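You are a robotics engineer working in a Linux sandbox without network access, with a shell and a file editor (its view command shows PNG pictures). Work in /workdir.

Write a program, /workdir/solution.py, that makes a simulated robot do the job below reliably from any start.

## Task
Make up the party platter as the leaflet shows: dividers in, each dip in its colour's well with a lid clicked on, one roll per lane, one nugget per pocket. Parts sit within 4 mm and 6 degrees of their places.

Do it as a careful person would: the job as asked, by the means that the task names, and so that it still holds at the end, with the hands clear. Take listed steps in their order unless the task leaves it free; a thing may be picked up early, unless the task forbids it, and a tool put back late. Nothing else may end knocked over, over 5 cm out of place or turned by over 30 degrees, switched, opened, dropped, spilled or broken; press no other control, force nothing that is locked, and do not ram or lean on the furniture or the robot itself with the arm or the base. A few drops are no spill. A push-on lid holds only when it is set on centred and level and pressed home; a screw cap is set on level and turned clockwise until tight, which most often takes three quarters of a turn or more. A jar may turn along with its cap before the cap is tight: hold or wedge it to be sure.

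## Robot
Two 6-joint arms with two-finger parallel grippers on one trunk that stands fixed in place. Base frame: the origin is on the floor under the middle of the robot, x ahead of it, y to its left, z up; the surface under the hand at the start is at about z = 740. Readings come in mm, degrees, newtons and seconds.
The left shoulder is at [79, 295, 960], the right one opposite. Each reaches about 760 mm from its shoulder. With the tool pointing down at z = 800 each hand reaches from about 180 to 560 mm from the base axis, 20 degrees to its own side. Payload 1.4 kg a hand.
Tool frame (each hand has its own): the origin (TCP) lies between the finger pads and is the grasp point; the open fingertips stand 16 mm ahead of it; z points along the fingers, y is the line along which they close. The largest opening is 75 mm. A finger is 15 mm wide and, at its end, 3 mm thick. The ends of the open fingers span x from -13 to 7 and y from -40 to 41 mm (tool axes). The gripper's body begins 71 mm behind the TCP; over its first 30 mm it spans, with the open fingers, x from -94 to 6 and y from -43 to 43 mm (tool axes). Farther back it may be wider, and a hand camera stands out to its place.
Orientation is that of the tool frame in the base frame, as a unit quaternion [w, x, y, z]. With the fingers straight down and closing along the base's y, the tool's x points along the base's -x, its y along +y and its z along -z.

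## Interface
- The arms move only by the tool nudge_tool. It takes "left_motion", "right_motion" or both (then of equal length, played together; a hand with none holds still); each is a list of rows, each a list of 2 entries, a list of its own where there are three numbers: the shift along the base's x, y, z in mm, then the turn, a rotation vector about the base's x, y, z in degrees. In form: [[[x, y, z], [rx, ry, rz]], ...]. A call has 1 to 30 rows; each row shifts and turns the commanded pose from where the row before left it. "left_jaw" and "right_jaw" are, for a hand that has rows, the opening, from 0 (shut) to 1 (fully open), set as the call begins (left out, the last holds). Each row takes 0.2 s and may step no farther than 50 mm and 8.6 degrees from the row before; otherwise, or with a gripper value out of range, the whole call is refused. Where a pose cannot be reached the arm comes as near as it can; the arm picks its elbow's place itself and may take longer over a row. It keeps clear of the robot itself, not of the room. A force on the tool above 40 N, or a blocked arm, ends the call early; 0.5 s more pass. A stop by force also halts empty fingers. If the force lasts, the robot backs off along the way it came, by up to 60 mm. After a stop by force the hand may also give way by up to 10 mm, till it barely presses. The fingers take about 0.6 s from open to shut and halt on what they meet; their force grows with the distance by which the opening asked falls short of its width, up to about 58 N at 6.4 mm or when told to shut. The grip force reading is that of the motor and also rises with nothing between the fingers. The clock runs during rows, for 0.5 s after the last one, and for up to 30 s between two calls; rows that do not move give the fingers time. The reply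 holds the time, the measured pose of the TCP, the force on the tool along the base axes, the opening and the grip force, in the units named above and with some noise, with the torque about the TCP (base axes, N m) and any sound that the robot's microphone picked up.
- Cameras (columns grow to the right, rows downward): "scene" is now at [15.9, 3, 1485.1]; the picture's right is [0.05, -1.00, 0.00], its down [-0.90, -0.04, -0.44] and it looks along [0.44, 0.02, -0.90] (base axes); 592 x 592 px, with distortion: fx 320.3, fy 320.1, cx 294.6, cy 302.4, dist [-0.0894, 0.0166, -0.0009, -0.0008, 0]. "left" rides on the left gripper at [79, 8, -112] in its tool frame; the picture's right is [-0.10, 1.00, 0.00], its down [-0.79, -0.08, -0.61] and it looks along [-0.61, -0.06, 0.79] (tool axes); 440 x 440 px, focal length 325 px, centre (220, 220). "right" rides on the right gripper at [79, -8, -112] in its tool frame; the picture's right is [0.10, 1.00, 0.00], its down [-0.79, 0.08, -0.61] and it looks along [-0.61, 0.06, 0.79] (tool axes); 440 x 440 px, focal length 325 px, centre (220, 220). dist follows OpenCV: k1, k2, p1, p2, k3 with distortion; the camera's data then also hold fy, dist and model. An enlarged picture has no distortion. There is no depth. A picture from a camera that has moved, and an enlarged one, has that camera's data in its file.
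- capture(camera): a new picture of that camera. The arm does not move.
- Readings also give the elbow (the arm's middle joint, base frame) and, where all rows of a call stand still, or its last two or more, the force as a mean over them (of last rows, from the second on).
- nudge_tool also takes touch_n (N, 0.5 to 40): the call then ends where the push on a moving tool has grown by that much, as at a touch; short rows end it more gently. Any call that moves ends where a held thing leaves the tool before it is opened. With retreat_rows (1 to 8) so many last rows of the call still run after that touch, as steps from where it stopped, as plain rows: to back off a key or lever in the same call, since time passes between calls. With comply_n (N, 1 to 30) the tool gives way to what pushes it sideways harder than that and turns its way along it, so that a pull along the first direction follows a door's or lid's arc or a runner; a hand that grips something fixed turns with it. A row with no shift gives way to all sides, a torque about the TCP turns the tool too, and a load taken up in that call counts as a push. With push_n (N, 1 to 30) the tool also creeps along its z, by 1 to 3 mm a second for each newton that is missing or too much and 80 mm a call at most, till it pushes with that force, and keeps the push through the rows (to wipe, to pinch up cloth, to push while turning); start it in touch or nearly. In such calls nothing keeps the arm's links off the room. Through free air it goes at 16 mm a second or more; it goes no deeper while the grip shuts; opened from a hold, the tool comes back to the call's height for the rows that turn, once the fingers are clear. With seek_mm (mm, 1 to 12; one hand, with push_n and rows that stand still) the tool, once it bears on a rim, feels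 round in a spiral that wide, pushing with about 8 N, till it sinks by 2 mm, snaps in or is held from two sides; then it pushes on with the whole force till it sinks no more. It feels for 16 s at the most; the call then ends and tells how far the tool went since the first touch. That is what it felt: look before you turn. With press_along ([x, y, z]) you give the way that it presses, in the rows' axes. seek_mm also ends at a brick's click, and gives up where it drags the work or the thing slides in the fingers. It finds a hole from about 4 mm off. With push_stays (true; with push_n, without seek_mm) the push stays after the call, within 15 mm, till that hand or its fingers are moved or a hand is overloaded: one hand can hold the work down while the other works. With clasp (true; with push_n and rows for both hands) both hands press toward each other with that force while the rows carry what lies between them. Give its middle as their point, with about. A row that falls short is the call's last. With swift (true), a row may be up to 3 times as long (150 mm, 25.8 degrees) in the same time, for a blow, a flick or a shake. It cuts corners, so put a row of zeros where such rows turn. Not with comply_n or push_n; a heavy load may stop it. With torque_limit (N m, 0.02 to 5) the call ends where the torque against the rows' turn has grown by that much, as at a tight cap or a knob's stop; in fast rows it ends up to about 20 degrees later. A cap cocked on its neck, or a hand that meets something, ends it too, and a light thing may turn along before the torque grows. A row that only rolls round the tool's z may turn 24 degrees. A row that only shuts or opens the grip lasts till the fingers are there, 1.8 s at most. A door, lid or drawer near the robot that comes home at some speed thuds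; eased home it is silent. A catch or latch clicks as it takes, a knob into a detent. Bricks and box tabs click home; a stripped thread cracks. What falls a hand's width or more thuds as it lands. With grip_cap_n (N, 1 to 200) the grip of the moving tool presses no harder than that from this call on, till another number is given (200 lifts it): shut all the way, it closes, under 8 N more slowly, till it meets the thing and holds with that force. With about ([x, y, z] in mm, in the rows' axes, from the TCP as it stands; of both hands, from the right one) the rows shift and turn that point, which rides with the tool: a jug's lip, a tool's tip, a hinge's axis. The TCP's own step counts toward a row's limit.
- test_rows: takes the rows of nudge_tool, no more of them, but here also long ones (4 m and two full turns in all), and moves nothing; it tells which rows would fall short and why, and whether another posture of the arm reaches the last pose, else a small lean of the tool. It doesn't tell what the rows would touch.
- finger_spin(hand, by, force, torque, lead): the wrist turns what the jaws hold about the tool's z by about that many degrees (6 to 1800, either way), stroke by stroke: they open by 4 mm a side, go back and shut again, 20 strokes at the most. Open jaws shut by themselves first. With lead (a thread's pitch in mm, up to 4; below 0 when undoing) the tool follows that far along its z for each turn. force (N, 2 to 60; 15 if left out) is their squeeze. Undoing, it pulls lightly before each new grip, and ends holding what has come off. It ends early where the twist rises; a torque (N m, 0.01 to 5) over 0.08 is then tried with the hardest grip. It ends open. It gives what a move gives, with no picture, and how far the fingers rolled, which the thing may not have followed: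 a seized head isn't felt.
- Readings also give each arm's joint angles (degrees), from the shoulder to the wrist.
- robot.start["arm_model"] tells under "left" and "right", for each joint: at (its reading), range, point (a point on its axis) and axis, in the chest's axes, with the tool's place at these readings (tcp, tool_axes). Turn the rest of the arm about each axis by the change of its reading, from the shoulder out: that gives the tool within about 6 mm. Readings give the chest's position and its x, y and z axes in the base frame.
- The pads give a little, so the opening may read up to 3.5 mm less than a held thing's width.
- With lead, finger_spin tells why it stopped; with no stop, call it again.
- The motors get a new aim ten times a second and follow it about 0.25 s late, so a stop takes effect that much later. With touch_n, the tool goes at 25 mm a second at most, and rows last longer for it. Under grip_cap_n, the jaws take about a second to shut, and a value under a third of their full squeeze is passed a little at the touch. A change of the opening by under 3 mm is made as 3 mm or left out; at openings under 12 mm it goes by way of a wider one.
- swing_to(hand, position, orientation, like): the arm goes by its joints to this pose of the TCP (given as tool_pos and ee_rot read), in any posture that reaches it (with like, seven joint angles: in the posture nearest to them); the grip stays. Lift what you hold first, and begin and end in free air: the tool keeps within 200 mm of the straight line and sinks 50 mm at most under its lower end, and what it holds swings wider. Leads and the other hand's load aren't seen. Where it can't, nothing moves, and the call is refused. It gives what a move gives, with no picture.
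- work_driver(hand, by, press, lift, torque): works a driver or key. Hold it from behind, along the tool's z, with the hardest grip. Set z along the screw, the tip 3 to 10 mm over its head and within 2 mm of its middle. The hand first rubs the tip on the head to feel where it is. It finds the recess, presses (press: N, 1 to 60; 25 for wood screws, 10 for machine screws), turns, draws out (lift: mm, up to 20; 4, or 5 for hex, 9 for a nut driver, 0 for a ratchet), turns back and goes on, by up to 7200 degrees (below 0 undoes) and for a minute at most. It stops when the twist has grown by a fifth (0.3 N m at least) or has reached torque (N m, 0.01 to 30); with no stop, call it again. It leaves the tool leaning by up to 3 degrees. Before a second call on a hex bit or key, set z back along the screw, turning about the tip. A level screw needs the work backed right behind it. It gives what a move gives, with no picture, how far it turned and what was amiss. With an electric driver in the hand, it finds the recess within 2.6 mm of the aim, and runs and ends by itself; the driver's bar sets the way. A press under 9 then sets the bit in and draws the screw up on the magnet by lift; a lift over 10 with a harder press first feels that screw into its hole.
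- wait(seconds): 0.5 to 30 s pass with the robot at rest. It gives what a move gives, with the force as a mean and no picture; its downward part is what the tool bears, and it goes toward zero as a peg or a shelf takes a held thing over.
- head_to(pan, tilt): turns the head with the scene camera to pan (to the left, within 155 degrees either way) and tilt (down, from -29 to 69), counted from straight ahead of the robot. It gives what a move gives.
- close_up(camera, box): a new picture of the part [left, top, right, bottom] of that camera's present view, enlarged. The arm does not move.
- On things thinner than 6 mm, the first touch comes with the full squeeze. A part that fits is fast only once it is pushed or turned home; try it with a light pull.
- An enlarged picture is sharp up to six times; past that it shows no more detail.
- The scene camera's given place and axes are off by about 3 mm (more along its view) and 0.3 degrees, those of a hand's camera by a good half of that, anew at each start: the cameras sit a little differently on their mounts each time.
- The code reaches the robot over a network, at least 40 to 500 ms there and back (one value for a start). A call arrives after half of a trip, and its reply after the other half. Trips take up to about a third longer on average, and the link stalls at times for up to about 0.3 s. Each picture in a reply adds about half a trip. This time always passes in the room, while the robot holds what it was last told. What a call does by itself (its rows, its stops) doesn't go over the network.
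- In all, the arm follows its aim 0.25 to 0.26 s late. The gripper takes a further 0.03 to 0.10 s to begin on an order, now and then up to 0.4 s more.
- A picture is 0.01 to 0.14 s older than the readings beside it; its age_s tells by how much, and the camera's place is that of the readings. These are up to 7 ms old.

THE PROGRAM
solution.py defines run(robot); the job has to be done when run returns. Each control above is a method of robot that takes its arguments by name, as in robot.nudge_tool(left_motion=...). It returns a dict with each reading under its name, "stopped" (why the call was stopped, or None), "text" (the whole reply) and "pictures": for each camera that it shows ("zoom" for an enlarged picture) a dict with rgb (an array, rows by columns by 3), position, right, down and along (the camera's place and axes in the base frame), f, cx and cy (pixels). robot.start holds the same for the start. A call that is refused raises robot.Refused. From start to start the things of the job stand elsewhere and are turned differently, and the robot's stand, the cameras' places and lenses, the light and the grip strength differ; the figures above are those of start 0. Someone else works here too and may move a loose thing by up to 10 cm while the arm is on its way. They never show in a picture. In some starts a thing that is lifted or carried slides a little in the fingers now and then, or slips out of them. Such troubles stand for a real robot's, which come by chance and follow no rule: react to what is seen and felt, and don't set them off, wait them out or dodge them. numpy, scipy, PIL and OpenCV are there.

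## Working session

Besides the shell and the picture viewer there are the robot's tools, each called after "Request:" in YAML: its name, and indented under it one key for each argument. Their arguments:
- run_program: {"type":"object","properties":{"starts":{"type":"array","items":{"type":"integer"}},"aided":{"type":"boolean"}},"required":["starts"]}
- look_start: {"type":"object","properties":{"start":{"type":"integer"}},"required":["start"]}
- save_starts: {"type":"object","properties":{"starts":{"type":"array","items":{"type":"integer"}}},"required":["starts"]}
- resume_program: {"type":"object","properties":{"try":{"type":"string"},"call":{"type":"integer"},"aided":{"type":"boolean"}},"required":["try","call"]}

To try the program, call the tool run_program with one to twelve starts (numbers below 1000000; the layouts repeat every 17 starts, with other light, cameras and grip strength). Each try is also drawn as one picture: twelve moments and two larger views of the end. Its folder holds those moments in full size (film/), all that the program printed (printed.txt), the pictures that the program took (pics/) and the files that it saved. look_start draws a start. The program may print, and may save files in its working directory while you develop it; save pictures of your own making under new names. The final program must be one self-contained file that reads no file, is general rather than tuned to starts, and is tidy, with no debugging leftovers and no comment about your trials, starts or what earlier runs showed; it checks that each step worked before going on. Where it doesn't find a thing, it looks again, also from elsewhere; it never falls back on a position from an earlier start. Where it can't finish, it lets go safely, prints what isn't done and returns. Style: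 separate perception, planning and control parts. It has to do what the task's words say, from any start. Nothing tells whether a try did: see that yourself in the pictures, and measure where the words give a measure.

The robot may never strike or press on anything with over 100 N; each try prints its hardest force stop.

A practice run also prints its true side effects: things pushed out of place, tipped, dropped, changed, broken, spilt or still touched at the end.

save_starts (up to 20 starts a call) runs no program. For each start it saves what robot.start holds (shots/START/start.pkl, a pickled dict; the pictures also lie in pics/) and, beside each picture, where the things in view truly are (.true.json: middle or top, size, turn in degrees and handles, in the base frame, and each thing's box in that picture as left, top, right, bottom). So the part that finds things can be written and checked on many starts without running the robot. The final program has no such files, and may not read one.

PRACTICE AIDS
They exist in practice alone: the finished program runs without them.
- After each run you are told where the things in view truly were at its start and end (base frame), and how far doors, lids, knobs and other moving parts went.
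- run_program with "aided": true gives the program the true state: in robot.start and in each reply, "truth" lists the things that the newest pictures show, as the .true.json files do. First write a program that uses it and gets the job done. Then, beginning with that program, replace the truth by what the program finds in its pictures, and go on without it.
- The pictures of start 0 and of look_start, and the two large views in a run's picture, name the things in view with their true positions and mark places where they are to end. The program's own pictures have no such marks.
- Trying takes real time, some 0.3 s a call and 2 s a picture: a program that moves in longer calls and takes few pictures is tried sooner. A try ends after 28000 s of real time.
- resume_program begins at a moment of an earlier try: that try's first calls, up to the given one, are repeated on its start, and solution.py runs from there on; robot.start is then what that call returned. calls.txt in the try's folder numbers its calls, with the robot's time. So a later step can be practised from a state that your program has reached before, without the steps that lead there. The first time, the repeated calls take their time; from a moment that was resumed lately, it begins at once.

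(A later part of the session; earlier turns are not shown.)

```bash
cd /workdir && cat src/00*.py src/10_geometry.py src/20_robot.py src/30_parts.py
```

```text
"""Makes up the party platter: dividers, dips, lids, rolls and nuggets, in the leaflet's order.

Lengths are in mm and angles in degrees. A pose is a 4 x 4 matrix; a small change of a pose is six
numbers, a shift and a rotation vector along the base's axes, about the pose's own origin.
"""
import itertools
from dataclasses import dataclass, field

import cv2
import numpy as np

# ======================================================================================
# Geometry
# ======================================================================================

UP = np.array([0.0, 0.0, 1.0])
DEG = np.pi / 180


def rot(vector):
    return cv2.Rodrigues(np.asarray(vector, float) * DEG)[0]


def rotvec(R):
    return cv2.Rodrigues(np.ascontiguousarray(R))[0].ravel() / DEG


def rx(angle):
    return rot([angle, 0, 0])


def ry(angle):
    return rot([0, angle, 0])


def rz(angle):
    return rot([0, 0, angle])


def frame(position=(0, 0, 0), R=np.eye(3)):
    T = np.eye(4)
    T[:3, :3], T[:3, 3] = R, position
    return T


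def inverse(T):
    return frame(-T[:3, :3].T @ T[:3, 3], T[:3, :3].T)


def apply(T, points):
    return np.asarray(points, float) @ T[:3, :3].T + T[:3, 3]


def shifted(T, shift):
    return frame(T[:3, 3] + shift, T[:3, :3])


def changed(T, change):
    return frame(T[:3, 3] + change[:3], rot(change[3:]) @ T[:3, :3])


def difference(A, B):
    """The change that takes pose B to pose A."""
    return np.r_[A[:3, 3] - B[:3, 3], rotvec(A[:3, :3] @ B[:3, :3].T)]


def lever(arm):
    """Turns a change about one point into the same change about a point `arm` farther on."""
    A = np.eye(6)
    A[:3, 3:] = np.cross(np.eye(3), arm).T * DEG
    return A


def norm(v):
    return float(np.linalg.norm(v))


def unit(v):
    return v / np.maximum(np.linalg.norm(v, axis=-1, keepdims=True), 1e-9)


def wrap(angle, period=360.0):
    return (angle + period / 2) % period - period / 2


def heading(T):
    return float(np.arctan2(T[1, 0], T[0, 0]) / DEG)


def slant(T):
    return float(np.arccos(np.clip(T[2, 2], -1, 1)) / DEG)


def circle(count):
    a = np.arange(count) * 2 * np.pi / count
    return np.c_[np.cos(a), np.sin(a), 0 * a]


def box(low, high):
    return np.array(list(itertools.product(*zip(low, high))), float)


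def block(half):
    return box(-np.asarray(half), half)


def ramp(value, start, end):
    return np.clip((value - start) / (end - start), 0, 1)


def from_quaternion(q):
    v = np.asarray(q[1:], float)
    return rot(unit(v) * 2 * np.arctan2(norm(v), q[0]) / DEG)


def to_quaternion(R):
    v = rotvec(R) * DEG
    return np.r_[np.cos(norm(v) / 2), unit(v) * np.sin(norm(v) / 2)]


# ======================================================================================
# The robot's build
# ======================================================================================

SIDE = {"left": -1, "right": 1}
JOINT_LOW = np.array([-148.0, -88, 2, -88, 2, -118])
JOINT_HIGH = np.array([173.0, 118, 175, 88, 178, 118])
UPPER_ARM, FOREARM, WRIST_LINK = 264.0, np.array([-60.0, 0, 245]), 74.0
WRIST_TO_TCP = np.array([44.0, 0, 166.25])
FULL_GAP = 75.0
FINGER_TIP = 16.0

# A finger as the hand's camera sees it; y counts outward from the pad.
FINGER_OUTLINE = np.array([[5.5, 0.6, 15.6], [8.8, 1.7, 11.3], [8.5, 4.4, -4.6], [8.3, 12.8, -29.7],
                           [9.4, 22, -53], [8.2, 24, -64.8], [-60, 3, -70], [-41.2, 2, -25.2],
                           [-15.5, 0.7, 2.4], [-6.8, 0.8, 14]])
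PLATE_LOW, PLATE_HIGH = np.array([-110.0, -430, 796]), np.array([160.0, 430, 857])   # the arms stand on it


def shoulder(hand):
    return np.array([60.0, -300.0 * SIDE[hand], 960.0])


def pointing(yaw=0.0, tilt=0.0, lean=0.0):
    """Fingers down, tilted away from the camera's side and leaning along the closing line."""
    return rz(yaw) @ rx(lean) @ ry(180 - tilt)


def camera_mount(hand):
    s = -SIDE[hand]
    axes = np.array([[-0.0975 * s, 0.9952, 0], [-0.7872, -0.077 * s, -0.6119], [-0.609, -0.0598 * s, 0.7909]])
    return frame([79, 7.7 * s, -112.5], rot(rotvec(axes.T)))


def chain(hand, q):
    """The joints' origins from the shoulder to the wrist, and the tool's pose."""
    s = SIDE[hand]
    R = rz(s * q[0])
    points = [shoulder(hand) + R @ [20, 0, 0]]
    for angle, link in zip(q[1:4], (UPPER_ARM * UP, FOREARM, WRIST_LINK * UP)):
        R = R @ ry(angle)
        points.append(points[-1] + R @ link)
    R = R @ rx(s * (q[4] - 90)) @ rz(s * q[5])
    return np.array(points), frame(points[-1] + R @ WRIST_TO_TCP, R)


def forward(hand, q):
    return chain(hand, q)[1]


def solve_joints(hand, T):
    """Joint angles for one tool pose or a stack of them; NaN where the arm is too short."""
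    s = SIDE[hand]
    R = T[..., :3, :3]
    w = T[..., :3, 3] - R @ WRIST_TO_TCP - shoulder(hand)
    azimuth = np.arctan2(w[..., 1], w[..., 0])
    c, n = np.cos(azimuth)[..., None], np.sin(azimuth)[..., None]
    ahead, across = c * R[..., 0, :] + n * R[..., 1, :], c * R[..., 1, :] - n * R[..., 0, :]
    pitch = np.arctan2(ahead[..., 2], R[..., 2, 2]) % (2 * np.pi)
    r = np.hypot(w[..., 0], w[..., 1]) - 20 - WRIST_LINK * np.sin(pitch)
    z = w[..., 2] - WRIST_LINK * np.cos(pitch)
    length = norm(FOREARM)
    cosine = (r * r + z * z - UPPER_ARM ** 2 - length ** 2) / (2 * UPPER_ARM * length)
    bend = np.arccos(np.where(abs(cosine) <= 1, cosine, np.nan))
    q2 = np.arctan2(r, z) - np.arctan2(length * np.sin(bend), UPPER_ARM + length * np.cos(bend))
    q3 = bend + np.arctan2(-FOREARM[0], FOREARM[2])
    q5 = np.pi / 2 - s * np.arcsin(np.clip(across[..., 2], -1, 1))
    q6 = s * np.arctan2(across[..., 0], across[..., 1])
    return np.stack([s * azimuth, q2, q3, pitch - q2 - q3, q5, q6], -1) / DEG


def droop(hand, q):
    """How far the hand's weight bends each joint beyond its reading."""
    points, tool = chain(hand, q)
    weight_at = points[-1] + tool[:3, :3] @ [5, 0, 55]
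    levers = (weight_at - points[:3]) @ rz(SIDE[hand] * q[0])[:, 0]
    return np.r_[0, levers * [0.0017, -0.0023, 0.0097] + [-0.14, 0.89, -0.17], 0, 0]


class ArmModel:
    """Links an arm's readings to its true pose, given its twelve errors.

    These are an offset on each joint, a shift of the arm as a whole and a shift of its camera.
    The readings are trimmed so that the joints' offsets do not move the tool straight ahead of
    the shoulder.
    """
    DOUBT = [0.3] * 3 + [2.1] * 3 + [0.7] * 3 + [1.4] * 3

    def __init__(self, hand, errors):
        self.hand, self.offsets = hand, errors[:6]
        ahead = frame(shoulder(hand) + [340, 0, -160], pointing())
        trim = ahead[:3, 3] - forward(hand, solve_joints(hand, ahead) + self.offsets)[:3, 3]
        root = shoulder(hand) + trim + errors[6:9] + [0.1, 0.5 * SIDE[hand], -2.9]
        self.base = frame(root, ry(-1.0)) @ frame(-shoulder(hand))
        self.mount = shifted(camera_mount(hand), errors[9:])

    def true_pose(self, read):
        q = solve_joints(self.hand, read) + self.offsets
        return self.base @ forward(self.hand, q + droop(self.hand, q))

    def rough_joints(self, true):
        """The readings at one true pose or a stack of them, but for the droop."""
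        return solve_joints(self.hand, inverse(self.base) @ true) - self.offsets

    def joints(self, true):
        q = self.rough_joints(true)
        if np.isnan(q).any():
            return q
        bent = q + self.offsets
        return q - droop(self.hand, bent - droop(self.hand, bent))


# ======================================================================================
# The platter and its parts
# ======================================================================================

TABLE = 740.0
BOARD, BOARD_HALF = 8.0, np.array([172.5, 128.0])
LEAFLET = np.array([(x, y, z) for y in (-210, 210) for x, z in ((0, 0), (150, 262), (190, 0))], float)

# The platter's frame lies on the table under its middle, with y toward the lanes.
PLATTER_HALF = np.array([125.1, 170.0])
FLOOR, RIB_TOP, RING_TOP, RIM_TOP = 6.0, 11.2, 16.4, 26.6
RING_INNER, RING_OUTER = 22.45, 33.95
WELLS = [(x, 0.0) for x in (78.0, 0.0, -78.0)]
SLOTS = [(0.0, 42.4), (0.0, -42.4)]
LANE_PITCH, RIB_SPAN = 39.45, (62.2, 149.5)
LANES = [(k * LANE_PITCH, 106.0) for k in (2.5, 1.5, 0.5, -0.5, -1.5, -2.5)]
POCKETS = [(x, y) for y in (-136.0, -78.0) for x in (78.0, 0.0, -78.0)]
POCKET_HALF = np.array([31.5, 24.5])


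@dataclass(frozen=True, eq=False)
class Kind:
    """A sort of part. Its frame lies in its middle, with x along its length and z up."""
    name: str
    count: int
    half: np.ndarray
    hull: np.ndarray
    grip_force: float
    round: bool = False
    food: bool = False


def lathe(*rings):
    return np.vstack([circle(16) * radius + UP * z for radius, z in rings])


def roll_hull():
    section = circle(16)[:, :2]
    section = section / (abs(section) ** 2.4).sum(1, keepdims=True) ** (1 / 2.4) * [14.2, 11.4]
    return np.vstack([np.c_[np.full(16, x), section * size]
                      for x, size in ((-49.8, 0.75), (-45.3, 1), (45.3, 1), (49.8, 0.75))])


NUGGET_HULL = np.array([
    [4, 0, 11], [-5.5, 3.5, 11], [1, -7, 10.5], [6.5, 6, 9.5], [-12.5, -1.5, 10.5], [12, -5.5, 10],
    [-4, 10, 8.5], [15, 4, 7.5], [7.5, -12.5, 8], [6, 12.5, 6], [-16, -7, 6], [0, -16, 5], [16.5, 11, 3],
    [-21, 1, 3.5], [18, -14.5, 3.5], [-2, 18, 3], [-18, -15, -0.5], [5, -17.5, 3.5], [10.5, 15.5, 2],
    [24.5, -8, 2], [-10.5, 16, 0.5], [21.5, 12, -2], [-23, 2.5, -1.5], [5, 18, 0], [-21.5, -12.5, -2],
    [-24, -0.5, -1], [23.5, -11, -4.5], [-4.5, 17.5, -4.5], [-16, -15, -6.5], [23.5, 6.5, -5.5],
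    [5.5, -17.5, -5], [-23, -6.5, -7], [24, -8.5, -7], [-7.5, 16, -8], [-3.5, -15.5, -8.5], [21.5, 14, -8],
    [-23.5, 3, -7], [15, -15, -7], [16, -6.5, -9], [-7, -12, -11], [-13, 3.5, -10], [3, 8, -10.5],
    [7, -1, -11], [-2.5, 2.5, -11]])

DIVIDER = Kind("divider", 2, np.array([120, 2, 19.0]), block([120, 2, 19]), 45)
CUP = Kind("dip", 3, np.array([25.5, 25.5, 16]), lathe((20, -16), (25.5, 16)), 10, round=True)
LID = Kind("lid", 3, np.array([28.7, 28.7, 4.4]), lathe((28.7, -4.4), (28.7, 4.4)), 10, round=True)
ROLL = Kind("roll", 6, np.array([50.3, 14.3, 11.5]), roll_hull(), 4.5, food=True)
NUGGET = Kind("nugget", 6, np.array([24.3, 17.8, 11]), NUGGET_HULL, 4.5, food=True)
SAUCE_RADIUS, SAUCE_LEVEL = 23.3, 11.0
LID_INNER, LID_OVERLAP = 26.1, 6.0

LEAFLET_STEPS = [(DIVIDER, SLOTS), (CUP, WELLS), (LID, WELLS), (ROLL, LANES), (NUGGET, POCKETS)]


@dataclass(eq=False)
class Part:
    kind: Kind
    pose: np.ndarray
    hue: float = 0.0           # of a dip's sauce

    @property
    def centre(self):
        return self.pose[:3, 3]

    @property
    def corners(self):
        return apply(self.pose, self.kind.hull)


@dataclass(eq=False)
class Place:
    """Where the leaflet wants a part, in the platter's frame."""
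    kind: Kind
    pose: np.ndarray
    hue: float = 0.0           # of a well's ring

    @classmethod
    def at(cls, kind, spot):
        foot = FLOOR + (2 * CUP.half[2] - LID_OVERLAP if kind is LID else 0)
        return cls(kind, frame((*spot, foot + kind.half[2]), rz(90 if kind is ROLL else 0)))

cat: 'src/00*.py': No such file or directory
```

```bash
cd /workdir && cat src/40_views.py src/50_platter.py
```

```text
# ======================================================================================
# Perception: pictures and edge fitting
# ======================================================================================

def stated_pose(picture):
    axes = np.column_stack([picture[k] for k in ("right", "down", "along")])
    return frame(picture["position"], rot(rotvec(axes)))


def sample(image, uv):
    uv = (uv - 0.5).astype(np.float32)
    return cv2.remap(image, uv[..., 0], uv[..., 1], cv2.INTER_LINEAR, borderMode=cv2.BORDER_REPLICATE)


def fill(mask, uv, value=1):
    cv2.fillPoly(mask, [np.round((np.clip(uv, -1e5, 1e5) - 0.5) * 4).astype(np.int32)], value, shift=2)


class View:
    """A picture, where its camera stood, and which of its pixels the robot itself covers."""

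    def __init__(self, picture, pose, camera):
        self.camera, self.pose, self.stated = camera, pose, stated_pose(picture)
        self.rgb = np.asarray(picture["rgb"])[..., :3].astype(np.float32)
        self.focal = np.array([picture["f"], picture.get("fy", picture["f"])])
        self.centre = np.array([picture["cx"], picture["cy"]])
        self.distortion = picture.get("dist")
        self.covered = np.zeros(self.rgb.shape[:2], np.uint8)
        self.layers = {}

    @property
    def eye(self):
        return self.pose[:3, 3]

    def local(self, points):
        return (np.asarray(points, float) - self.eye) @ self.pose[:3, :3]

    def project(self, points):
        X = self.local(points)
        xy = X[..., :2] / np.maximum(X[..., 2:], 1.0)
        if self.distortion is not None:
            k1, k2, p1, p2 = self.distortion[:4]
            x, y = xy[..., 0], xy[..., 1]
            r = x * x + y * y
            g = 1 + k1 * r + k2 * r * r
            xy = np.stack([x * g + 2 * p1 * x * y + p2 * (r + 2 * x * x),
                           y * g + p1 * (r + 2 * y * y) + 2 * p2 * x * y], -1)
        return xy * self.focal + self.centre

    def scale(self, point):
        """Pixels per mm at a point."""
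        return self.focal[0] / max(self.local(point)[2], 1.0)

    def clear(self, uv, covered=None):
        """Which pixels lie inside the picture and are not covered."""
        covered = self.covered if covered is None else covered
        size = np.array(covered.shape[::-1])
        at = np.clip(uv, 0, size - 1).astype(int)
        return ((uv > 2) & (uv < size - 2)).all(-1) & (covered[at[..., 1], at[..., 0]] == 0)

    def layer(self, make):
        if make not in self.layers:
            self.layers[make] = make(self).astype(np.float32)
        return self.layers[make]

    def cover(self, mask, points, margin=1.0):
        """Marks in a mask what a convex body hides."""
        near, depth = 20.0, self.local(points)[:, 2:]
        ahead = depth[:, 0] > near
        if ahead.any():
            a, b, da, db = points[ahead, None], points[None, ~ahead], depth[ahead, None], depth[None, ~ahead]
            points = np.vstack([points[ahead], (a + (b - a) * (da - near) / (da - db)).reshape(-1, 3)])
            hull = cv2.convexHull(np.clip(self.project(points), -1e4, 1e4).astype(np.float32))[:, 0]
            fill(mask, hull)
            width = int(np.clip(2 * margin * self.scale(points.mean(0)), 1, 60))
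            cv2.polylines(mask, [hull.astype(np.int32)], True, 1, width)

    def cover_hand(self, tool, gap):
        for side in (-1, 1):
            finger = (FINGER_OUTLINE + [0, gap / 2, 0]) * [1, side, 1]
            fill(self.covered, self.project(apply(tool, finger)))
        body = [(6, -70, -66), (6, 70, -66), (20, 70, -110), (20, -70, -110)]
        fill(self.covered, self.project(apply(tool, body)))
        self.covered = cv2.dilate(self.covered, np.ones((7, 7)))

    def cover_arm(self, hand, q):
        points, tool = chain(hand, q)
        points = np.vstack([shoulder(hand) - UP * 60, points])
        for link, radius in zip(zip(points, points[1:]), (42, 42, 42, 48)):
            self.cover(self.covered, np.vstack([end + block([radius] * 3) for end in link]))
        for low, high in (((-94, -62, -170), (10, 62, -50)), ((-45, -52, -50), (10, 52, 16)),
                          ((0, -22, -145), (105, 22, -110))):
            self.cover(self.covered, apply(tool, box(low, high)))

    def flatten(self, image, grid):
        """The image as it would look from straight above, and where that is known."""
        uv = self.project(grid)
        seen = self.clear(uv) & (self.local(grid)[..., 2] > 20)
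        return sample(image, uv), seen


def ground_grid(low, high, z, step):
    x, y = np.meshgrid(np.arange(low[0], high[0], step), np.arange(low[1], high[1], step), indexing="ij")
    return np.stack([x, y, np.full_like(x, z, dtype=float)], -1)


def smooth(image, sigma):
    return cv2.GaussianBlur(image.astype(np.float32), (0, 0), sigma)


def outside_box(points, half, rounding=0.0):
    """The distance from the outline of a rounded rectangle, below zero inside."""
    d = abs(points[..., :2]) - half[:2] + rounding
    return np.linalg.norm(np.maximum(d, 0), axis=-1) + np.minimum(d.max(-1), 0) - rounding


def search_shape(view, image, grid, bands, size, yaws, count, apart):
    """Slides a shape over a top view of the image; gives the best places as (score, pose).

    bands(points) tells which points lie in the shape's bright band and which in its dark one.
    """
    top, seen = view.flatten(image, grid)
    step = grid[1, 0, 0] - grid[0, 0, 0]
    y, x, width, length = cv2.boundingRect(seen.astype(np.uint8))
    if not width:
        return []
    top, seen, grid = (a[x:x + length, y:y + width].astype(np.float32) for a in (top, seen, grid))
    size = np.ceil(size / step) * step
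    around = ground_grid((-size, -size), (size + 0.1, size + 0.1), 0, step)

    def mean(band):
        kernel = (band / band.sum()).astype(np.float32)
        total, share = (cv2.filter2D(a, -1, kernel, borderType=cv2.BORDER_CONSTANT) for a in (top * seen, seen))
        return total / np.maximum(share, 0.05), share

    scores = []
    for yaw in yaws:
        (bright, share), (dark, dark_share) = map(mean, bands(around @ rz(yaw)))
        scores.append((bright - dark) * ramp(np.minimum(share, dark_share + 0.2), 0.4, 0.9) ** 0.5)
    score, turn, found = np.max(scores, 0), np.argmax(scores, 0), []
    for _ in range(count):
        at = np.unravel_index(score.argmax(), score.shape)
        found.append((float(score[at]), frame(grid[at], rz(yaws[turn[at]]))))
        score[np.linalg.norm(grid - grid[at], axis=-1) < apart] = -1
    return found


@dataclass
class Edges:
    """Points of a model at which a layer of the picture falls off, or shows a bright stripe."""
    points: np.ndarray
    outward: np.ndarray        # across the edge, at right angles to the line of sight
    layer: object
    least: float               # the weakest step that counts
    half_width: float = 0.0    # of a stripe, in pixels
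    weight: float = 1.0


def across(view, points, tangents, outward):
    m = unit(np.cross(tangents, points - view.eye))
    return m * np.sign((m * outward).sum(-1, keepdims=True))


def silhouette(view, points, spacing):
    """Evenly spread points on the outline of a convex body, and the directions out of it."""
    uv = view.project(points).astype(np.float32)
    ring = points[cv2.convexHull(uv, returnPoints=False)[:, 0]]
    ring = np.vstack([ring, ring[:1]])
    run = np.r_[0, np.cumsum(np.linalg.norm(np.diff(view.project(ring), axis=0), axis=1))]
    step = spacing * view.scale(points.mean(0))

    def at(s):
        return np.column_stack([np.interp(s % run[-1], run, ring[:, k]) for k in range(3)])

    s = np.linspace(0, run[-1], max(int(run[-1] / step), 8), endpoint=False)
    found = at(s)
    return found, across(view, found, at(s + step / 2) - at(s - step / 2), found - points.mean(0))


def find_edges(view, edges, reach, covered=None):
    """Looks across each edge. Gives its offset in mm, whether it is in view and whether it was found."""
    uv = view.project(edges.points)
    normal = unit(edges.outward @ view.pose[:3, :2])
    tangent = normal[:, ::-1] * [1, -1]
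    pixels = ((view.project(edges.points + edges.outward) - uv) * normal).sum(1)
    span = max(reach * float(np.median(pixels)), 1.5)
    offsets = np.linspace(-span, span, min(2 * int(span * 3) + 1, 81))
    image = view.layer(edges.layer)

    def line(at):
        return sum(sample(image, uv[:, None] + normal[:, None] * at[..., None] + tangent[:, None] * k)
                   for k in (-1.5, 0, 1.5)) / 3

    def fall(at):
        at = np.broadcast_to(at, (len(uv), len(offsets)))
        return line(at - 0.8) - line(at + 0.8)

    width = np.reshape(edges.half_width, (-1, 1))
    step = np.minimum(fall(offsets + width), -fall(offsets - width)) if width.any() else fall(offsets)
    best = (step * (1 - 0.4 * (offsets / span) ** 2)).argmax(1)
    inner = best.clip(1, len(offsets) - 2)
    a, b, c = (step[np.arange(len(uv)), inner + k] for k in (-1, 0, 1))
    offset = offsets[inner] + (offsets[1] - offsets[0]) * np.clip((a - c) / np.minimum(a - 2 * b + c, -1e-6) / 2, -1, 1)
    visible = view.clear(uv, covered) & (view.local(edges.points)[:, 2] > 20)
    found = visible & (best == inner) & (b > edges.least) & view.clear(uv + normal * offset[:, None], covered)
    return offset / np.maximum(pixels, 1e-3), visible, found


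@dataclass
class Fit:
    pose: np.ndarray
    information: np.ndarray    # what the edges alone tell of the pose
    matched: int
    visible: int

    @property
    def share(self):
        return self.matched / max(self.visible, 1)


def fit_pose(edges_at, expected, doubt, reaches, noise, start=None):
    """Moves a model until its edges lie on those of the pictures.

    edges_at(pose) lists (view, edges, covered). doubt is the covariance of the expected pose,
    reaches tell how far to look in each round, and noise is the scatter of one edge point.
    """
    pose = expected if start is None else start
    prior = np.linalg.inv(doubt)
    fit = Fit(pose, np.zeros((6, 6)), 0, 0)
    for reach in reaches:
        rows, offsets, weights, visible = [np.zeros((0, 6))], [np.zeros(0)], [np.zeros(0)], 0
        for view, edges, covered in edges_at(pose):
            if len(edges.points):
                offset, shown, found = find_edges(view, edges, reach, covered)
                m = edges.outward[found]
                rows.append(np.c_[m, np.cross(edges.points[found] - pose[:3, 3], m) * DEG])
                offsets.append(offset[found])
                weights.append(np.full(len(m), edges.weight))
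                visible += int(shown.sum())
        J, offset, weight = np.vstack(rows), np.concatenate(offsets), np.concatenate(weights)
        away, change = difference(expected, pose), np.zeros(6)
        for width in np.geomspace(max(reach, noise), max(reach / 5, noise), 6):
            w = weight / (1 + ((offset - J @ change) / width) ** 2) ** 2 / noise ** 2
            information = J.T @ (J * w[:, None])
            change = np.linalg.solve(information + prior, J.T @ (w * offset) + prior @ away)
        pose = changed(pose, change)
        fit = Fit(pose, information, int((abs(offset - J @ change) < 1.5 * noise).sum()), visible)
    return fit


def spread(shift, turn):
    return np.diag(np.r_[np.broadcast_to(shift, 3), np.broadcast_to(turn, 3)] ** 2.0)


# ======================================================================================
# Perception: the platter, and the calibration of arms and cameras on it
# ======================================================================================

def redness_of_light(view):
    """The red channel, in which all three wells' rings stand out from the black platter."""
    return smooth(view.rgb[..., 0], 0.7)


def darkness(view):
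    return -smooth(view.rgb.max(2), 0.7)


def colourfulness(view):
    rgb = smooth(view.rgb, 0.8)
    return (rgb.max(2) - rgb.min(2)) / (rgb.max(2) + 25)


def platter_lines():
    """Points, outward directions and half widths of the rings, the rim and the low walls."""
    ring = circle(36)
    rings = [(np.r_[well, RING_TOP] + ring * radius, ring * side)
             for well in WELLS for radius, side in ((RING_OUTER, 1), (RING_INNER, -1))]

    def line(a, b, z, count, outward):
        return np.linspace(np.r_[a, z], np.r_[b, z], count), np.tile(outward, (count, 1))

    (hx, hy), (px, py) = PLATTER_HALF, POCKET_HALF
    rim = [line((s * hx, 15 - hy), (s * hx, hy - 15), RIM_TOP, 31, (s, 0, 0)) for s in (-1, 1)]
    rim += [line((15 - hx, s * hy), (hx - 15, s * hy), RIM_TOP, 23, (0, s, 0)) for s in (-1, 1)]
    walls = [line((k * LANE_PITCH, RIB_SPAN[0] + 6), (k * LANE_PITCH, RIB_SPAN[1] - 6), RIB_TOP, 10, (1, 0, 0))
             for k in range(-2, 3)]
    for (x, y), s in itertools.product(POCKETS, (-1, 1)):
        walls.append(line((x + s * px, y - 18), (x + s * px, y + 18), RIB_TOP, 5, (1, 0, 0)))
        walls += [line((x + s * 15, y + t * py), (x + s * 26, y + t * py), RIB_TOP, 2, (0, 1, 0)) for t in (-1, 1)]
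    return [tuple(np.vstack(part).astype(float) for part in zip(*group)) for group in (rings, rim, walls)]


PLATTER_LINES = platter_lines()


def platter_edges(view, pose, covered, walls):
    found = []
    for group, (points, outward) in zip(("rings", "rim", "walls"), PLATTER_LINES):
        points, outward = apply(pose, points), outward @ pose[:3, :3].T
        m = across(view, points, np.cross(pose[:3, 2], outward), outward)
        if group == "rings":
            found.append(Edges(points, m, redness_of_light, 6))
        elif group == "rim":
            against_ground = ((view.eye - points) * outward).sum(1) < -10
            found.append(Edges(points[against_ground], m[against_ground], darkness, 8))
        elif walls:
            width = 1.6 * (m * outward).sum(1) * view.focal[0] / np.maximum(view.local(points)[:, 2], 20)
            found.append(Edges(points, m, redness_of_light, 3, width))
    return [(view, edges, covered) for edges in found]


def fit_platter(view, expected, doubt, covered=None, start=None, wide=False):
    if wide:
        start = fit_pose(lambda T: platter_edges(view, T, covered, False), expected, doubt, (7, 7, 4), 1.0, start).pose
    return fit_pose(lambda T: platter_edges(view, T, covered, True), expected, doubt, (3, 2, 1.2), 0.5, start)


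def align_rings(view, expected):
    """Slides and turns the three rings over the picture; for a camera that is not yet calibrated."""
    colour = smooth(np.clip((view.layer(colourfulness) - 0.25) * 5, 0, 1), 2.5) * (view.covered == 0)
    ring = circle(16)
    bands = [(view.project(apply(expected, np.vstack([np.r_[well, RING_TOP - 2] + ring * radius for well in WELLS]))),
              weight) for radius, weight in ((28, 1.0), (12, -0.6), (44, -0.6))]
    middle = bands[0][0].mean(0)
    slides = ground_grid((-66, -66), (67, 67), 0, 3)[..., :2].reshape(-1, 1, 2)
    best = []
    for angle, zoom in itertools.product(range(-9, 10, 3), (0.92, 1, 1.08)):
        M = rz(angle)[:2, :2] * zoom
        score = sum(weight * sample(colour, (uv - middle) @ M.T + middle + slides).sum(1) for uv, weight in bands)
        best.append((score.max(), angle, zoom, *slides[score.argmax(), 0]))
    _, angle, zoom, *slide = max(best)
    depth = view.local(expected[:3, 3])[2]
    here = view.local(expected[:3, 3]) + np.r_[np.array(slide) * depth / view.focal, 0]
    return frame(apply(view.pose, here / zoom), rot(unit(expected[:3, 3] - view.eye) * angle) @ expected[:3, :3])


def search_platter(view):
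    """The pose of the dark tray in a picture of the whole table."""
    def bands(points):
        outside = outside_box(points, PLATTER_HALF)
        return (outside > 2) & (outside < 12), (outside < 0) & (outside > -14)

    grid = ground_grid((100, -500), (850, 500), TABLE + RIM_TOP - 4, 2.5)
    light = np.log(10 - view.layer(darkness))
    (_, pose), = search_shape(view, light, grid, bands, 230, np.arange(-50, 50, 2.0), 1, 0)
    return shifted(pose, UP * (4 - RIM_TOP))


class Calibration:
    """A Kalman filter over the scene camera's error, both arms' errors and the platter's pose.

    Every sight of the platter narrows them down.
    """
    SLICES = {"scene": slice(0, 6), "left": slice(6, 18), "right": slice(18, 30), "platter": slice(30, 33)}
    UNMODELLED = {"scene": spread(0.1, 0.01), "left": spread(0.6, 0.16), "right": spread(0.6, 0.16)}

    def __init__(self):
        self.state = np.zeros(33)
        self.covariance = np.diag(np.array([3.0] * 3 + [0.25] * 3 + ArmModel.DOUBT * 2 + [1.0] * 3) ** 2)

    def arm(self, hand, state=None):
        return ArmModel(hand, (self.state if state is None else state)[self.SLICES[hand]])

    def camera(self, name, stated, state=None):
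        """Where a camera truly is, given its pose as stated."""
        if name == "scene":
            return changed(stated, (self.state if state is None else state)[:6])
        arm = self.arm(name, state)
        return arm.true_pose(stated @ inverse(camera_mount(name))) @ arm.mount

    def platter(self, state=None):
        x, y, yaw = (self.state if state is None else state)[30:]
        return frame((x, y, TABLE), rz(yaw))

    def loosen_platter(self, shift, turn, pose=None):
        if pose is not None:
            self.state[30:] = pose[0, 3], pose[1, 3], heading(pose)
        self.covariance[30:, 30:] += np.diag([shift ** 2, shift ** 2, turn ** 2])

    def linearised(self, view, relative, state):
        def miss(x):
            return difference(self.camera(view.camera, view.stated, x) @ relative, self.platter(x))

        here, H = miss(state), np.zeros((6, 33))
        for k in np.r_[self.SLICES[view.camera], self.SLICES["platter"]]:
            H[:, k] = (here - miss(state + 0.05 * np.eye(33)[k])) / 0.05
        A = lever(self.platter(state)[:3, 3] - view.eye)
        return here, H, A @ self.UNMODELLED[view.camera] @ A.T

    def doubt(self, view):
        """The covariance of the platter's pose as this view should show it."""
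        _, H, unmodelled = self.linearised(view, inverse(view.pose) @ self.platter(), self.state)
        return H @ self.covariance @ H.T + unmodelled

    def update(self, view, expected, doubt, fit):
        """Takes in a fit that was drawn toward `expected`; moves the view's camera to suit."""
        information = fit.information + np.eye(6) * 1e-4
        pull = np.linalg.solve(information, np.linalg.solve(doubt, difference(fit.pose, expected)))
        relative = inverse(view.pose) @ changed(fit.pose, pull)
        state = self.state
        for _ in range(3):
            miss, H, unmodelled = self.linearised(view, relative, state)
            S = H @ self.covariance @ H.T + unmodelled + np.linalg.inv(information)
            gain = self.covariance @ H.T @ np.linalg.inv(S)
            state = self.state + gain @ (miss + H @ (state - self.state))
        self.state, self.covariance = state, self.covariance - gain @ S @ gain.T
        self.covariance = (self.covariance + self.covariance.T) / 2
        view.pose = self.platter() @ inverse(fit.pose) @ view.pose
```

```bash
cd /workdir && cat src/55_sight.py src/57_furniture.py src/60_table.py src/80_arm.py
```

```text
# ======================================================================================
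# Perception: the parts, the boards and the leaflet
# ======================================================================================

def hue(view):
    return wrap(cv2.cvtColor(smooth(view.rgb, 0.8), cv2.COLOR_RGB2HSV)[..., 0] - 20) + 20


def golden(view):
    return ramp(view.layer(hue), 14, 20) * ramp(view.layer(hue), 43, 38)


def crust(view):
    return ramp(view.layer(colourfulness), 0.36, 0.48) * golden(view)


def sauce(view):
    return ramp(view.layer(colourfulness), 0.32, 0.46) * (1 - golden(view)) * (view.layer(hue) < 75)


def browning(view):
    rgb = smooth(view.rgb, 0.8)
    return (rgb[..., 0] - rgb[..., 2]) / (rgb.max(2) + 12)


def greenness(view):
    rgb = smooth(view.rgb, 0.7)
    return rgb[..., 1] - np.maximum(rgb[..., 0], rgb[..., 2])


def bright_green(view):
    """Brightest on a divider's top edge; its faces are darker, or mirror what is near."""
    return np.maximum(view.layer(greenness), 0) * smooth(view.rgb[..., 1], 0.7) / 150


def whiteness(view):
    return np.log(smooth(view.rgb.min(2), 0.6) + 20)


def hue_at(view, points):
    """The hue of the colourful ones among some points."""
    uv = view.project(points)[None]
    weight = sample(view.layer(colourfulness), uv)[0] ** 4 * view.clear(uv[0]) + 1e-9
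    at = np.clip(uv[0], 0, np.array(view.covered.shape[::-1]) - 1).astype(int)
    return float(np.angle(weight @ np.exp(1j * DEG * view.layer(hue)[at[:, 1], at[:, 0]])) / DEG)


def ring_edges(view, pose, radius, z, side, layer, least):
    ring = circle(60)
    points, outward = apply(pose, ring * radius + UP * z), ring @ pose[:3, :3].T
    return Edges(points, across(view, points, np.cross(pose[:3, 2], outward), outward * side), layer, least)


def divider_edges(view, pose):
    (length, width, height), (along, sideways, _) = DIVIDER.half, pose[:3, :3].T
    ridge = apply(pose, np.linspace((4 - length, 0, height), (length - 4, 0, height), 40))
    m = across(view, ridge, along, sideways)
    stripe = width * (m @ sideways) * view.focal[0] / np.maximum(view.local(ridge)[:, 2], 20)
    ends = apply(pose, [(x, y, height) for x in (-length, length) for y in (-0.5, 0.5)])
    outward = np.repeat([-along, along], 2, 0)
    return [Edges(ridge, m, bright_green, 2, stripe),
            Edges(ends, across(view, ends, sideways, outward), bright_green, 3, weight=2.0)]


def part_edges(view, kind, pose):
    if kind is DIVIDER:
        return divider_edges(view, pose)
    if kind is LID:
        return [ring_edges(view, pose, radius, LID.half[2], side, whiteness, 0.03)
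                for radius, side in ((LID.half[0], 1), (LID_INNER, -1))]
    if kind is CUP:
        return [ring_edges(view, pose, SAUCE_RADIUS, SAUCE_LEVEL, 1, colourfulness, 0.04)]
    return [Edges(*silhouette(view, apply(pose, kind.hull), 2.0), browning, 0.04)]


def fit_part(kind, views, expected, doubt, start=None, reach=5.0):
    """views: pairs of a view and the mask of what hides the part in it."""
    noise = 0.8 if kind.food else 0.45

    def edges_at(pose):
        return [(view, edges, covered) for view, covered in views for edges in part_edges(view, kind, pose)]

    return fit_pose(edges_at, expected, doubt, np.geomspace(reach, 2.5 * noise, 4), noise, start)


def table_grid(z, step):
    return ground_grid((130, -680), (860, 680), z, step)


def search_dividers(view):
    grid = table_grid(TABLE + BOARD + DIVIDER.half[2], 2)
    top, seen = view.flatten(view.layer(greenness) / (view.rgb[..., 1] + 25), grid)
    count, labels = cv2.connectedComponents(((top > 0.08) & seen).astype(np.uint8))
    found = []
    for points in (grid[labels == k] for k in range(1, count)):
        if len(points) > 120:
            spreads, axes = np.linalg.eigh(np.cov(points[:, :2].T))
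            length = np.sqrt(3 * spreads[1]) / DIVIDER.half[0]
            yaw = wrap(np.arctan2(axes[1, 1], axes[0, 1]) / DEG, 180)
            found.append((min(length, 1 / length), frame(points.mean(0), rz(yaw))))
    return found


def search_parts(view, kind):
    """Rough poses at which parts of a kind may lie, each with a score up to about one."""
    def bands(points):
        radius = np.linalg.norm(points, axis=-1)
        if kind is LID:
            off = abs(radius - (LID.half[0] + LID_INNER) / 2)
            return off < 1.3, (off > 2.5) & (off < 5)
        outside = radius - SAUCE_RADIUS if kind is CUP else outside_box(points, kind.half, 6 if kind is ROLL else 15)
        return outside < -2, (outside > 3) & (outside < 9)

    if kind is DIVIDER:
        return search_dividers(view)
    image, level, step = {LID: (4 * view.layer(whiteness), LID.half[2], 1), CUP: (1.4 * view.layer(sauce), SAUCE_LEVEL, 2)
                          }.get(kind, (view.layer(crust), 0, 2))
    yaws = [0] if kind.round else np.arange(0, 180, 6 if kind is ROLL else 15)
    grid = table_grid(TABLE + BOARD + kind.half[2] + level, step)
    found = search_shape(view, image, grid, bands, kind.half[0] + 10, yaws, kind.count + 6, 1.7 * kind.half[1])
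    return [(score, shifted(pose, -UP * level)) for score, pose in found]


def edge_strength(view):
    light = np.log(smooth(view.rgb, 0.8) + 10)
    light = np.dstack([light[..., 1], 2 * (light[..., :2] - light[..., 1:])])
    slope = np.sqrt(sum((d ** 2).sum(-1) for d in np.gradient(light, axis=(0, 1))))
    return np.where(view.covered, 0.6, ramp(slope, 0.01, 0.05))


def search_outline(view, corners, low, high):
    """Where, between two corners on the table, a quadrangle lies best on a picture's edges."""
    outline = np.vstack([np.linspace(a, b, 16)[1:-1] for a, b in zip(corners, np.roll(corners, 1, 0))])
    best = (0.0, 0.0, *(np.add(low, high) / 2))
    for step, turns in ((5, np.arange(-12, 13, 2)), (1, np.arange(-1.5, 1.6, 0.5))):
        places, yaws = ground_grid(low, high, TABLE, step).reshape(-1, 1, 3), best[1] + turns
        scores = [sample(view.layer(edge_strength), view.project(places + outline @ rz(yaw).T)).mean(1) for yaw in yaws]
        best = max((score.max(), yaw, *places[score.argmax(), 0, :2]) for score, yaw in zip(scores, yaws))
        low, high = np.subtract(best[2:], step), np.add(best[2:], step + 1)
    return frame((*best[2:], TABLE), rz(best[1]))


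def search_boards(view, platter):
    """The two boards, one on each side of the platter."""
    corners = block([*BOARD_HALF, 0])[[0, 2, 6, 4]] + UP * BOARD
    return [search_outline(view, corners, platter[:2, 3] + low, platter[:2, 3] + high)
            for low, high in (((-150, 290), (150, 500)), ((-150, -500), (150, -290)))]


def search_leaflet(view, platter):
    """The leaflet, which leans back behind the platter."""
    return search_outline(view, LEAFLET[[0, 1, 4, 3]], platter[:2, 3] + (110, -200), platter[:2, 3] + (380, 200))


# ======================================================================================
# Perception: what is known of the table
# ======================================================================================

def within(pose, half, point):
    return bool(outside_box(apply(inverse(pose), point), half) < 0)


class Table:
    """The platter, the boards, the leaflet and every part that has been found."""
    SEEN_POINTS, SURE = 14, 0.5
    LOOSE = spread([4, 4, 1.5], [3, 3, 8])

    def __init__(self, calibration):
        self.calibration = calibration
        self.boards, self.leaflet, self.clips, self.parts = [], None, [], []
        self.places = [Place.at(kind, spot) for kind, spots in LEAFLET_STEPS for spot in spots]

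    @property
    def platter(self):
        return self.calibration.platter()

    def goal(self, place):
        return self.platter @ place.pose

    def parts_of(self, kind):
        return [part for part in self.parts if part.kind is kind]

    def places_of(self, kind):
        return [place for place in self.places if place.kind is kind]

    def ground(self, point):
        if within(self.platter, PLATTER_HALF, point):
            return TABLE + FLOOR
        return TABLE + BOARD * any(within(board, BOARD_HALF, point) for board in self.boards)

    def rings(self):
        return [apply(self.platter, circle(16) * RING_OUTER + (*well, RING_TOP)) for well in WELLS]

    def read_ring_colours(self, view):
        for place in self.places_of(CUP):
            ring = circle(24) * (RING_INNER + RING_OUTER) / 2 + (*place.pose[:2, 3], RING_TOP)
            place.hue = hue_at(view, apply(self.platter, ring))

    def suits(self, part, place):
        if part.kind is CUP:
            return place is min(self.places_of(CUP), key=lambda well: abs(wrap(well.hue - part.hue)))
        return part.kind is place.kind

    def miss(self, part, place):
        """How far a part is from a place: in mm and in degrees."""
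        off = inverse(self.goal(place)) @ part.pose
        turn = 0.0 if part.kind.round else abs(wrap(heading(off), 180))
        pitch = np.arcsin(abs(off[2, 0])) / DEG
        return norm(off[:3, 3]), float(np.hypot(turn, pitch if part.kind.food else slant(off)))

    def occupant(self, place):
        """The part that lies at a place, however badly."""
        near = [part for part in self.parts_of(place.kind) if self.miss(part, place)[0] < 19]
        return min(near, key=lambda part: self.miss(part, place)[0], default=None)

    def hiding(self, view, kind, centre, but=None):
        """The mask of what hides a part or looks like it."""
        mask = view.covered.copy()
        for other in self.parts:
            nearer = view.local(other.centre)[2] < view.local(centre)[2] and other.corners[:, 2].max() > centre[2]
            stacked = other.kind.round and kind.round and norm((other.centre - centre)[:2]) < 15
            alike = other.kind is kind or kind.food and (other.kind.food or other.kind is CUP)
            if other is not but and not stacked and (alike or nearer or other.kind is DIVIDER):
                view.cover(mask, other.corners, 1.5)
        for ring in self.rings() if kind.food else ():
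            view.cover(mask, ring)
        return mask

    def fit(self, part, views, doubt, reach=5.0, turns=(0,)):
        masks = [(view, self.hiding(view, part.kind, part.centre, part)) for view in views]
        fits = [fit_part(part.kind, masks, part.pose @ frame(R=rz(turn)), doubt, reach=reach) for turn in turns]
        return max(fits, key=lambda fit: fit.share)

    def search(self, kind, views):
        """Adds the parts of a kind that some views show and that are not yet known."""
        guesses = [(score, pose, view) for view in views for score, pose in search_parts(view, kind)]
        for score, pose, view in sorted(guesses, key=lambda guess: -guess[0]):
            if score < 0.35 or len(self.parts_of(kind)) == kind.count:
                break
            drop = self.ground(pose[:3, 3]) + kind.half[2] - pose[2, 3]
            part = Part(kind, shifted(pose, (pose[:3, 3] - view.eye) * drop / (pose[2, 3] - view.eye[2])))
            if self.taken(part):
                continue
            fit = self.fit(part, views, spread([6, 6, 1.5], [3, 3, 10]), 8, (0, 180) if kind is NUGGET else (0,))
            if fit.visible >= self.SEEN_POINTS and fit.share > self.SURE:
                part.pose = fit.pose
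                part.hue = hue_at(view, apply(fit.pose, lathe((8, SAUCE_LEVEL), (18, SAUCE_LEVEL))))
                self.parts.append(part)

    def taken(self, part):
        """Whether what was found at a pose is already accounted for."""
        rivals = [other for other in self.parts if not (part.kind is LID and other.kind is CUP)]
        return any(within(other.pose, other.kind.half + 4, part.centre) for other in rivals)


# ======================================================================================
# Control: one arm
# ======================================================================================

class Setback(Exception):
    """A step did not go as planned; the job looks again and tries anew."""


class Arm:
    """Moves one arm to true poses, making up for its errors and for the friction in its joints."""
    STILL = [[0.0, 0.0, 0.0], [0.0, 0.0, 0.0]]

    def __init__(self, robot, hand, calibration):
        self.robot, self.hand, self.calibration = robot, hand, calibration
        self.reply = robot.start
        self.aim = self.read_pose
        self.aim_known = True

    @property
    def model(self):
        return self.calibration.arm(self.hand)

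    @property
    def read_pose(self):
        return frame(self.reply[self.hand + "_tool_pos"], from_quaternion(self.reply[self.hand + "_ee_rot"]))

    @property
    def joints(self):
        return solve_joints(self.hand, self.read_pose)

    @property
    def pose(self):
        return self.model.true_pose(self.read_pose)

    @property
    def gap(self):
        return float(self.reply[self.hand + "_finger_gap"])

    def rows(self, path, speed):
        """Rows that take the aim through a list of joint angles, about `speed` mm at a time."""
        rows, aim, before = [], self.aim, solve_joints(self.hand, self.aim)
        for q in path:
            ends = [forward(self.hand, before + (q - before) * t) for t in np.linspace(0, 1, 7)]
            steps = np.array([difference(b, a) for a, b in zip(ends, ends[1:])])
            size = np.linalg.norm(steps.reshape(-1, 2, 3), axis=2).max(0) * 6 / [speed, min(speed / 3, 7.5)]
            for t in np.linspace(0, 1, int(size.max()) + 2)[1:]:
                pose = forward(self.hand, before + (q - before) * t)
                rows.append(difference(pose, aim).reshape(2, 3).tolist())
                aim = pose
            before = q
        return rows, aim

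    def send(self, rows, **options):
        for first in range(0, len(rows), 30):
            self.reply = self.robot.nudge_tool(**{self.hand + "_motion": rows[first:first + 30]}, **options)
            if self.reply["stopped"]:
                self.aim, self.aim_known = self.read_pose, False
                raise Setback(f"the {self.hand} arm was stopped: {self.reply['stopped']}")

    def follow(self, path, speed=40.0, **options):
        if np.isnan(path).any():
            raise Setback(f"the {self.hand} arm does not reach")
        rows, self.aim = self.rows(path, speed)
        self.send(rows, **options)

    def swing(self, q):
        """Goes to joint angles by the robot's own means, after which its aim is known exactly."""
        self.aim, self.aim_known = forward(self.hand, q), True
        self.reply = self.robot.swing_to(hand=self.hand, position=self.aim[:3, 3].tolist(),
                                         orientation=to_quaternion(self.aim[:3, :3]).tolist(),
                                         like=np.insert(q, 2, 0.0).tolist())

    def glide(self, goal, speed=10.0, correct=False, **options):
        """Moves the tool along a straight line; with `correct`, by just what is still missing."""
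        q = self.model.joints(goal)
        if np.isnan(q).any():
            raise Setback(f"the {self.hand} arm does not reach")
        end = forward(self.hand, q)
        if correct:
            end = changed(self.aim, difference(end, self.read_pose))
        way = difference(end, self.aim)
        count = int(max(norm(way[:3]) / 15, norm(way[3:]) / 5)) + 1
        self.follow([solve_joints(self.hand, changed(self.aim, way * k / count)) for k in range(1, count + 1)],
                    speed, **options)

    def descend(self, goal, heights, way=UP):
        """Comes down on a pose in stages, each of which makes up for the miss of the one before."""
        for height in heights:
            self.glide(shifted(goal, way * height), 2.5, correct=True)

    def set_gap(self, gap, force=200):
        self.send([self.STILL] * 3, **{self.hand + "_jaw": float(np.clip(gap / FULL_GAP, 0, 1))}, grip_cap_n=force)
```

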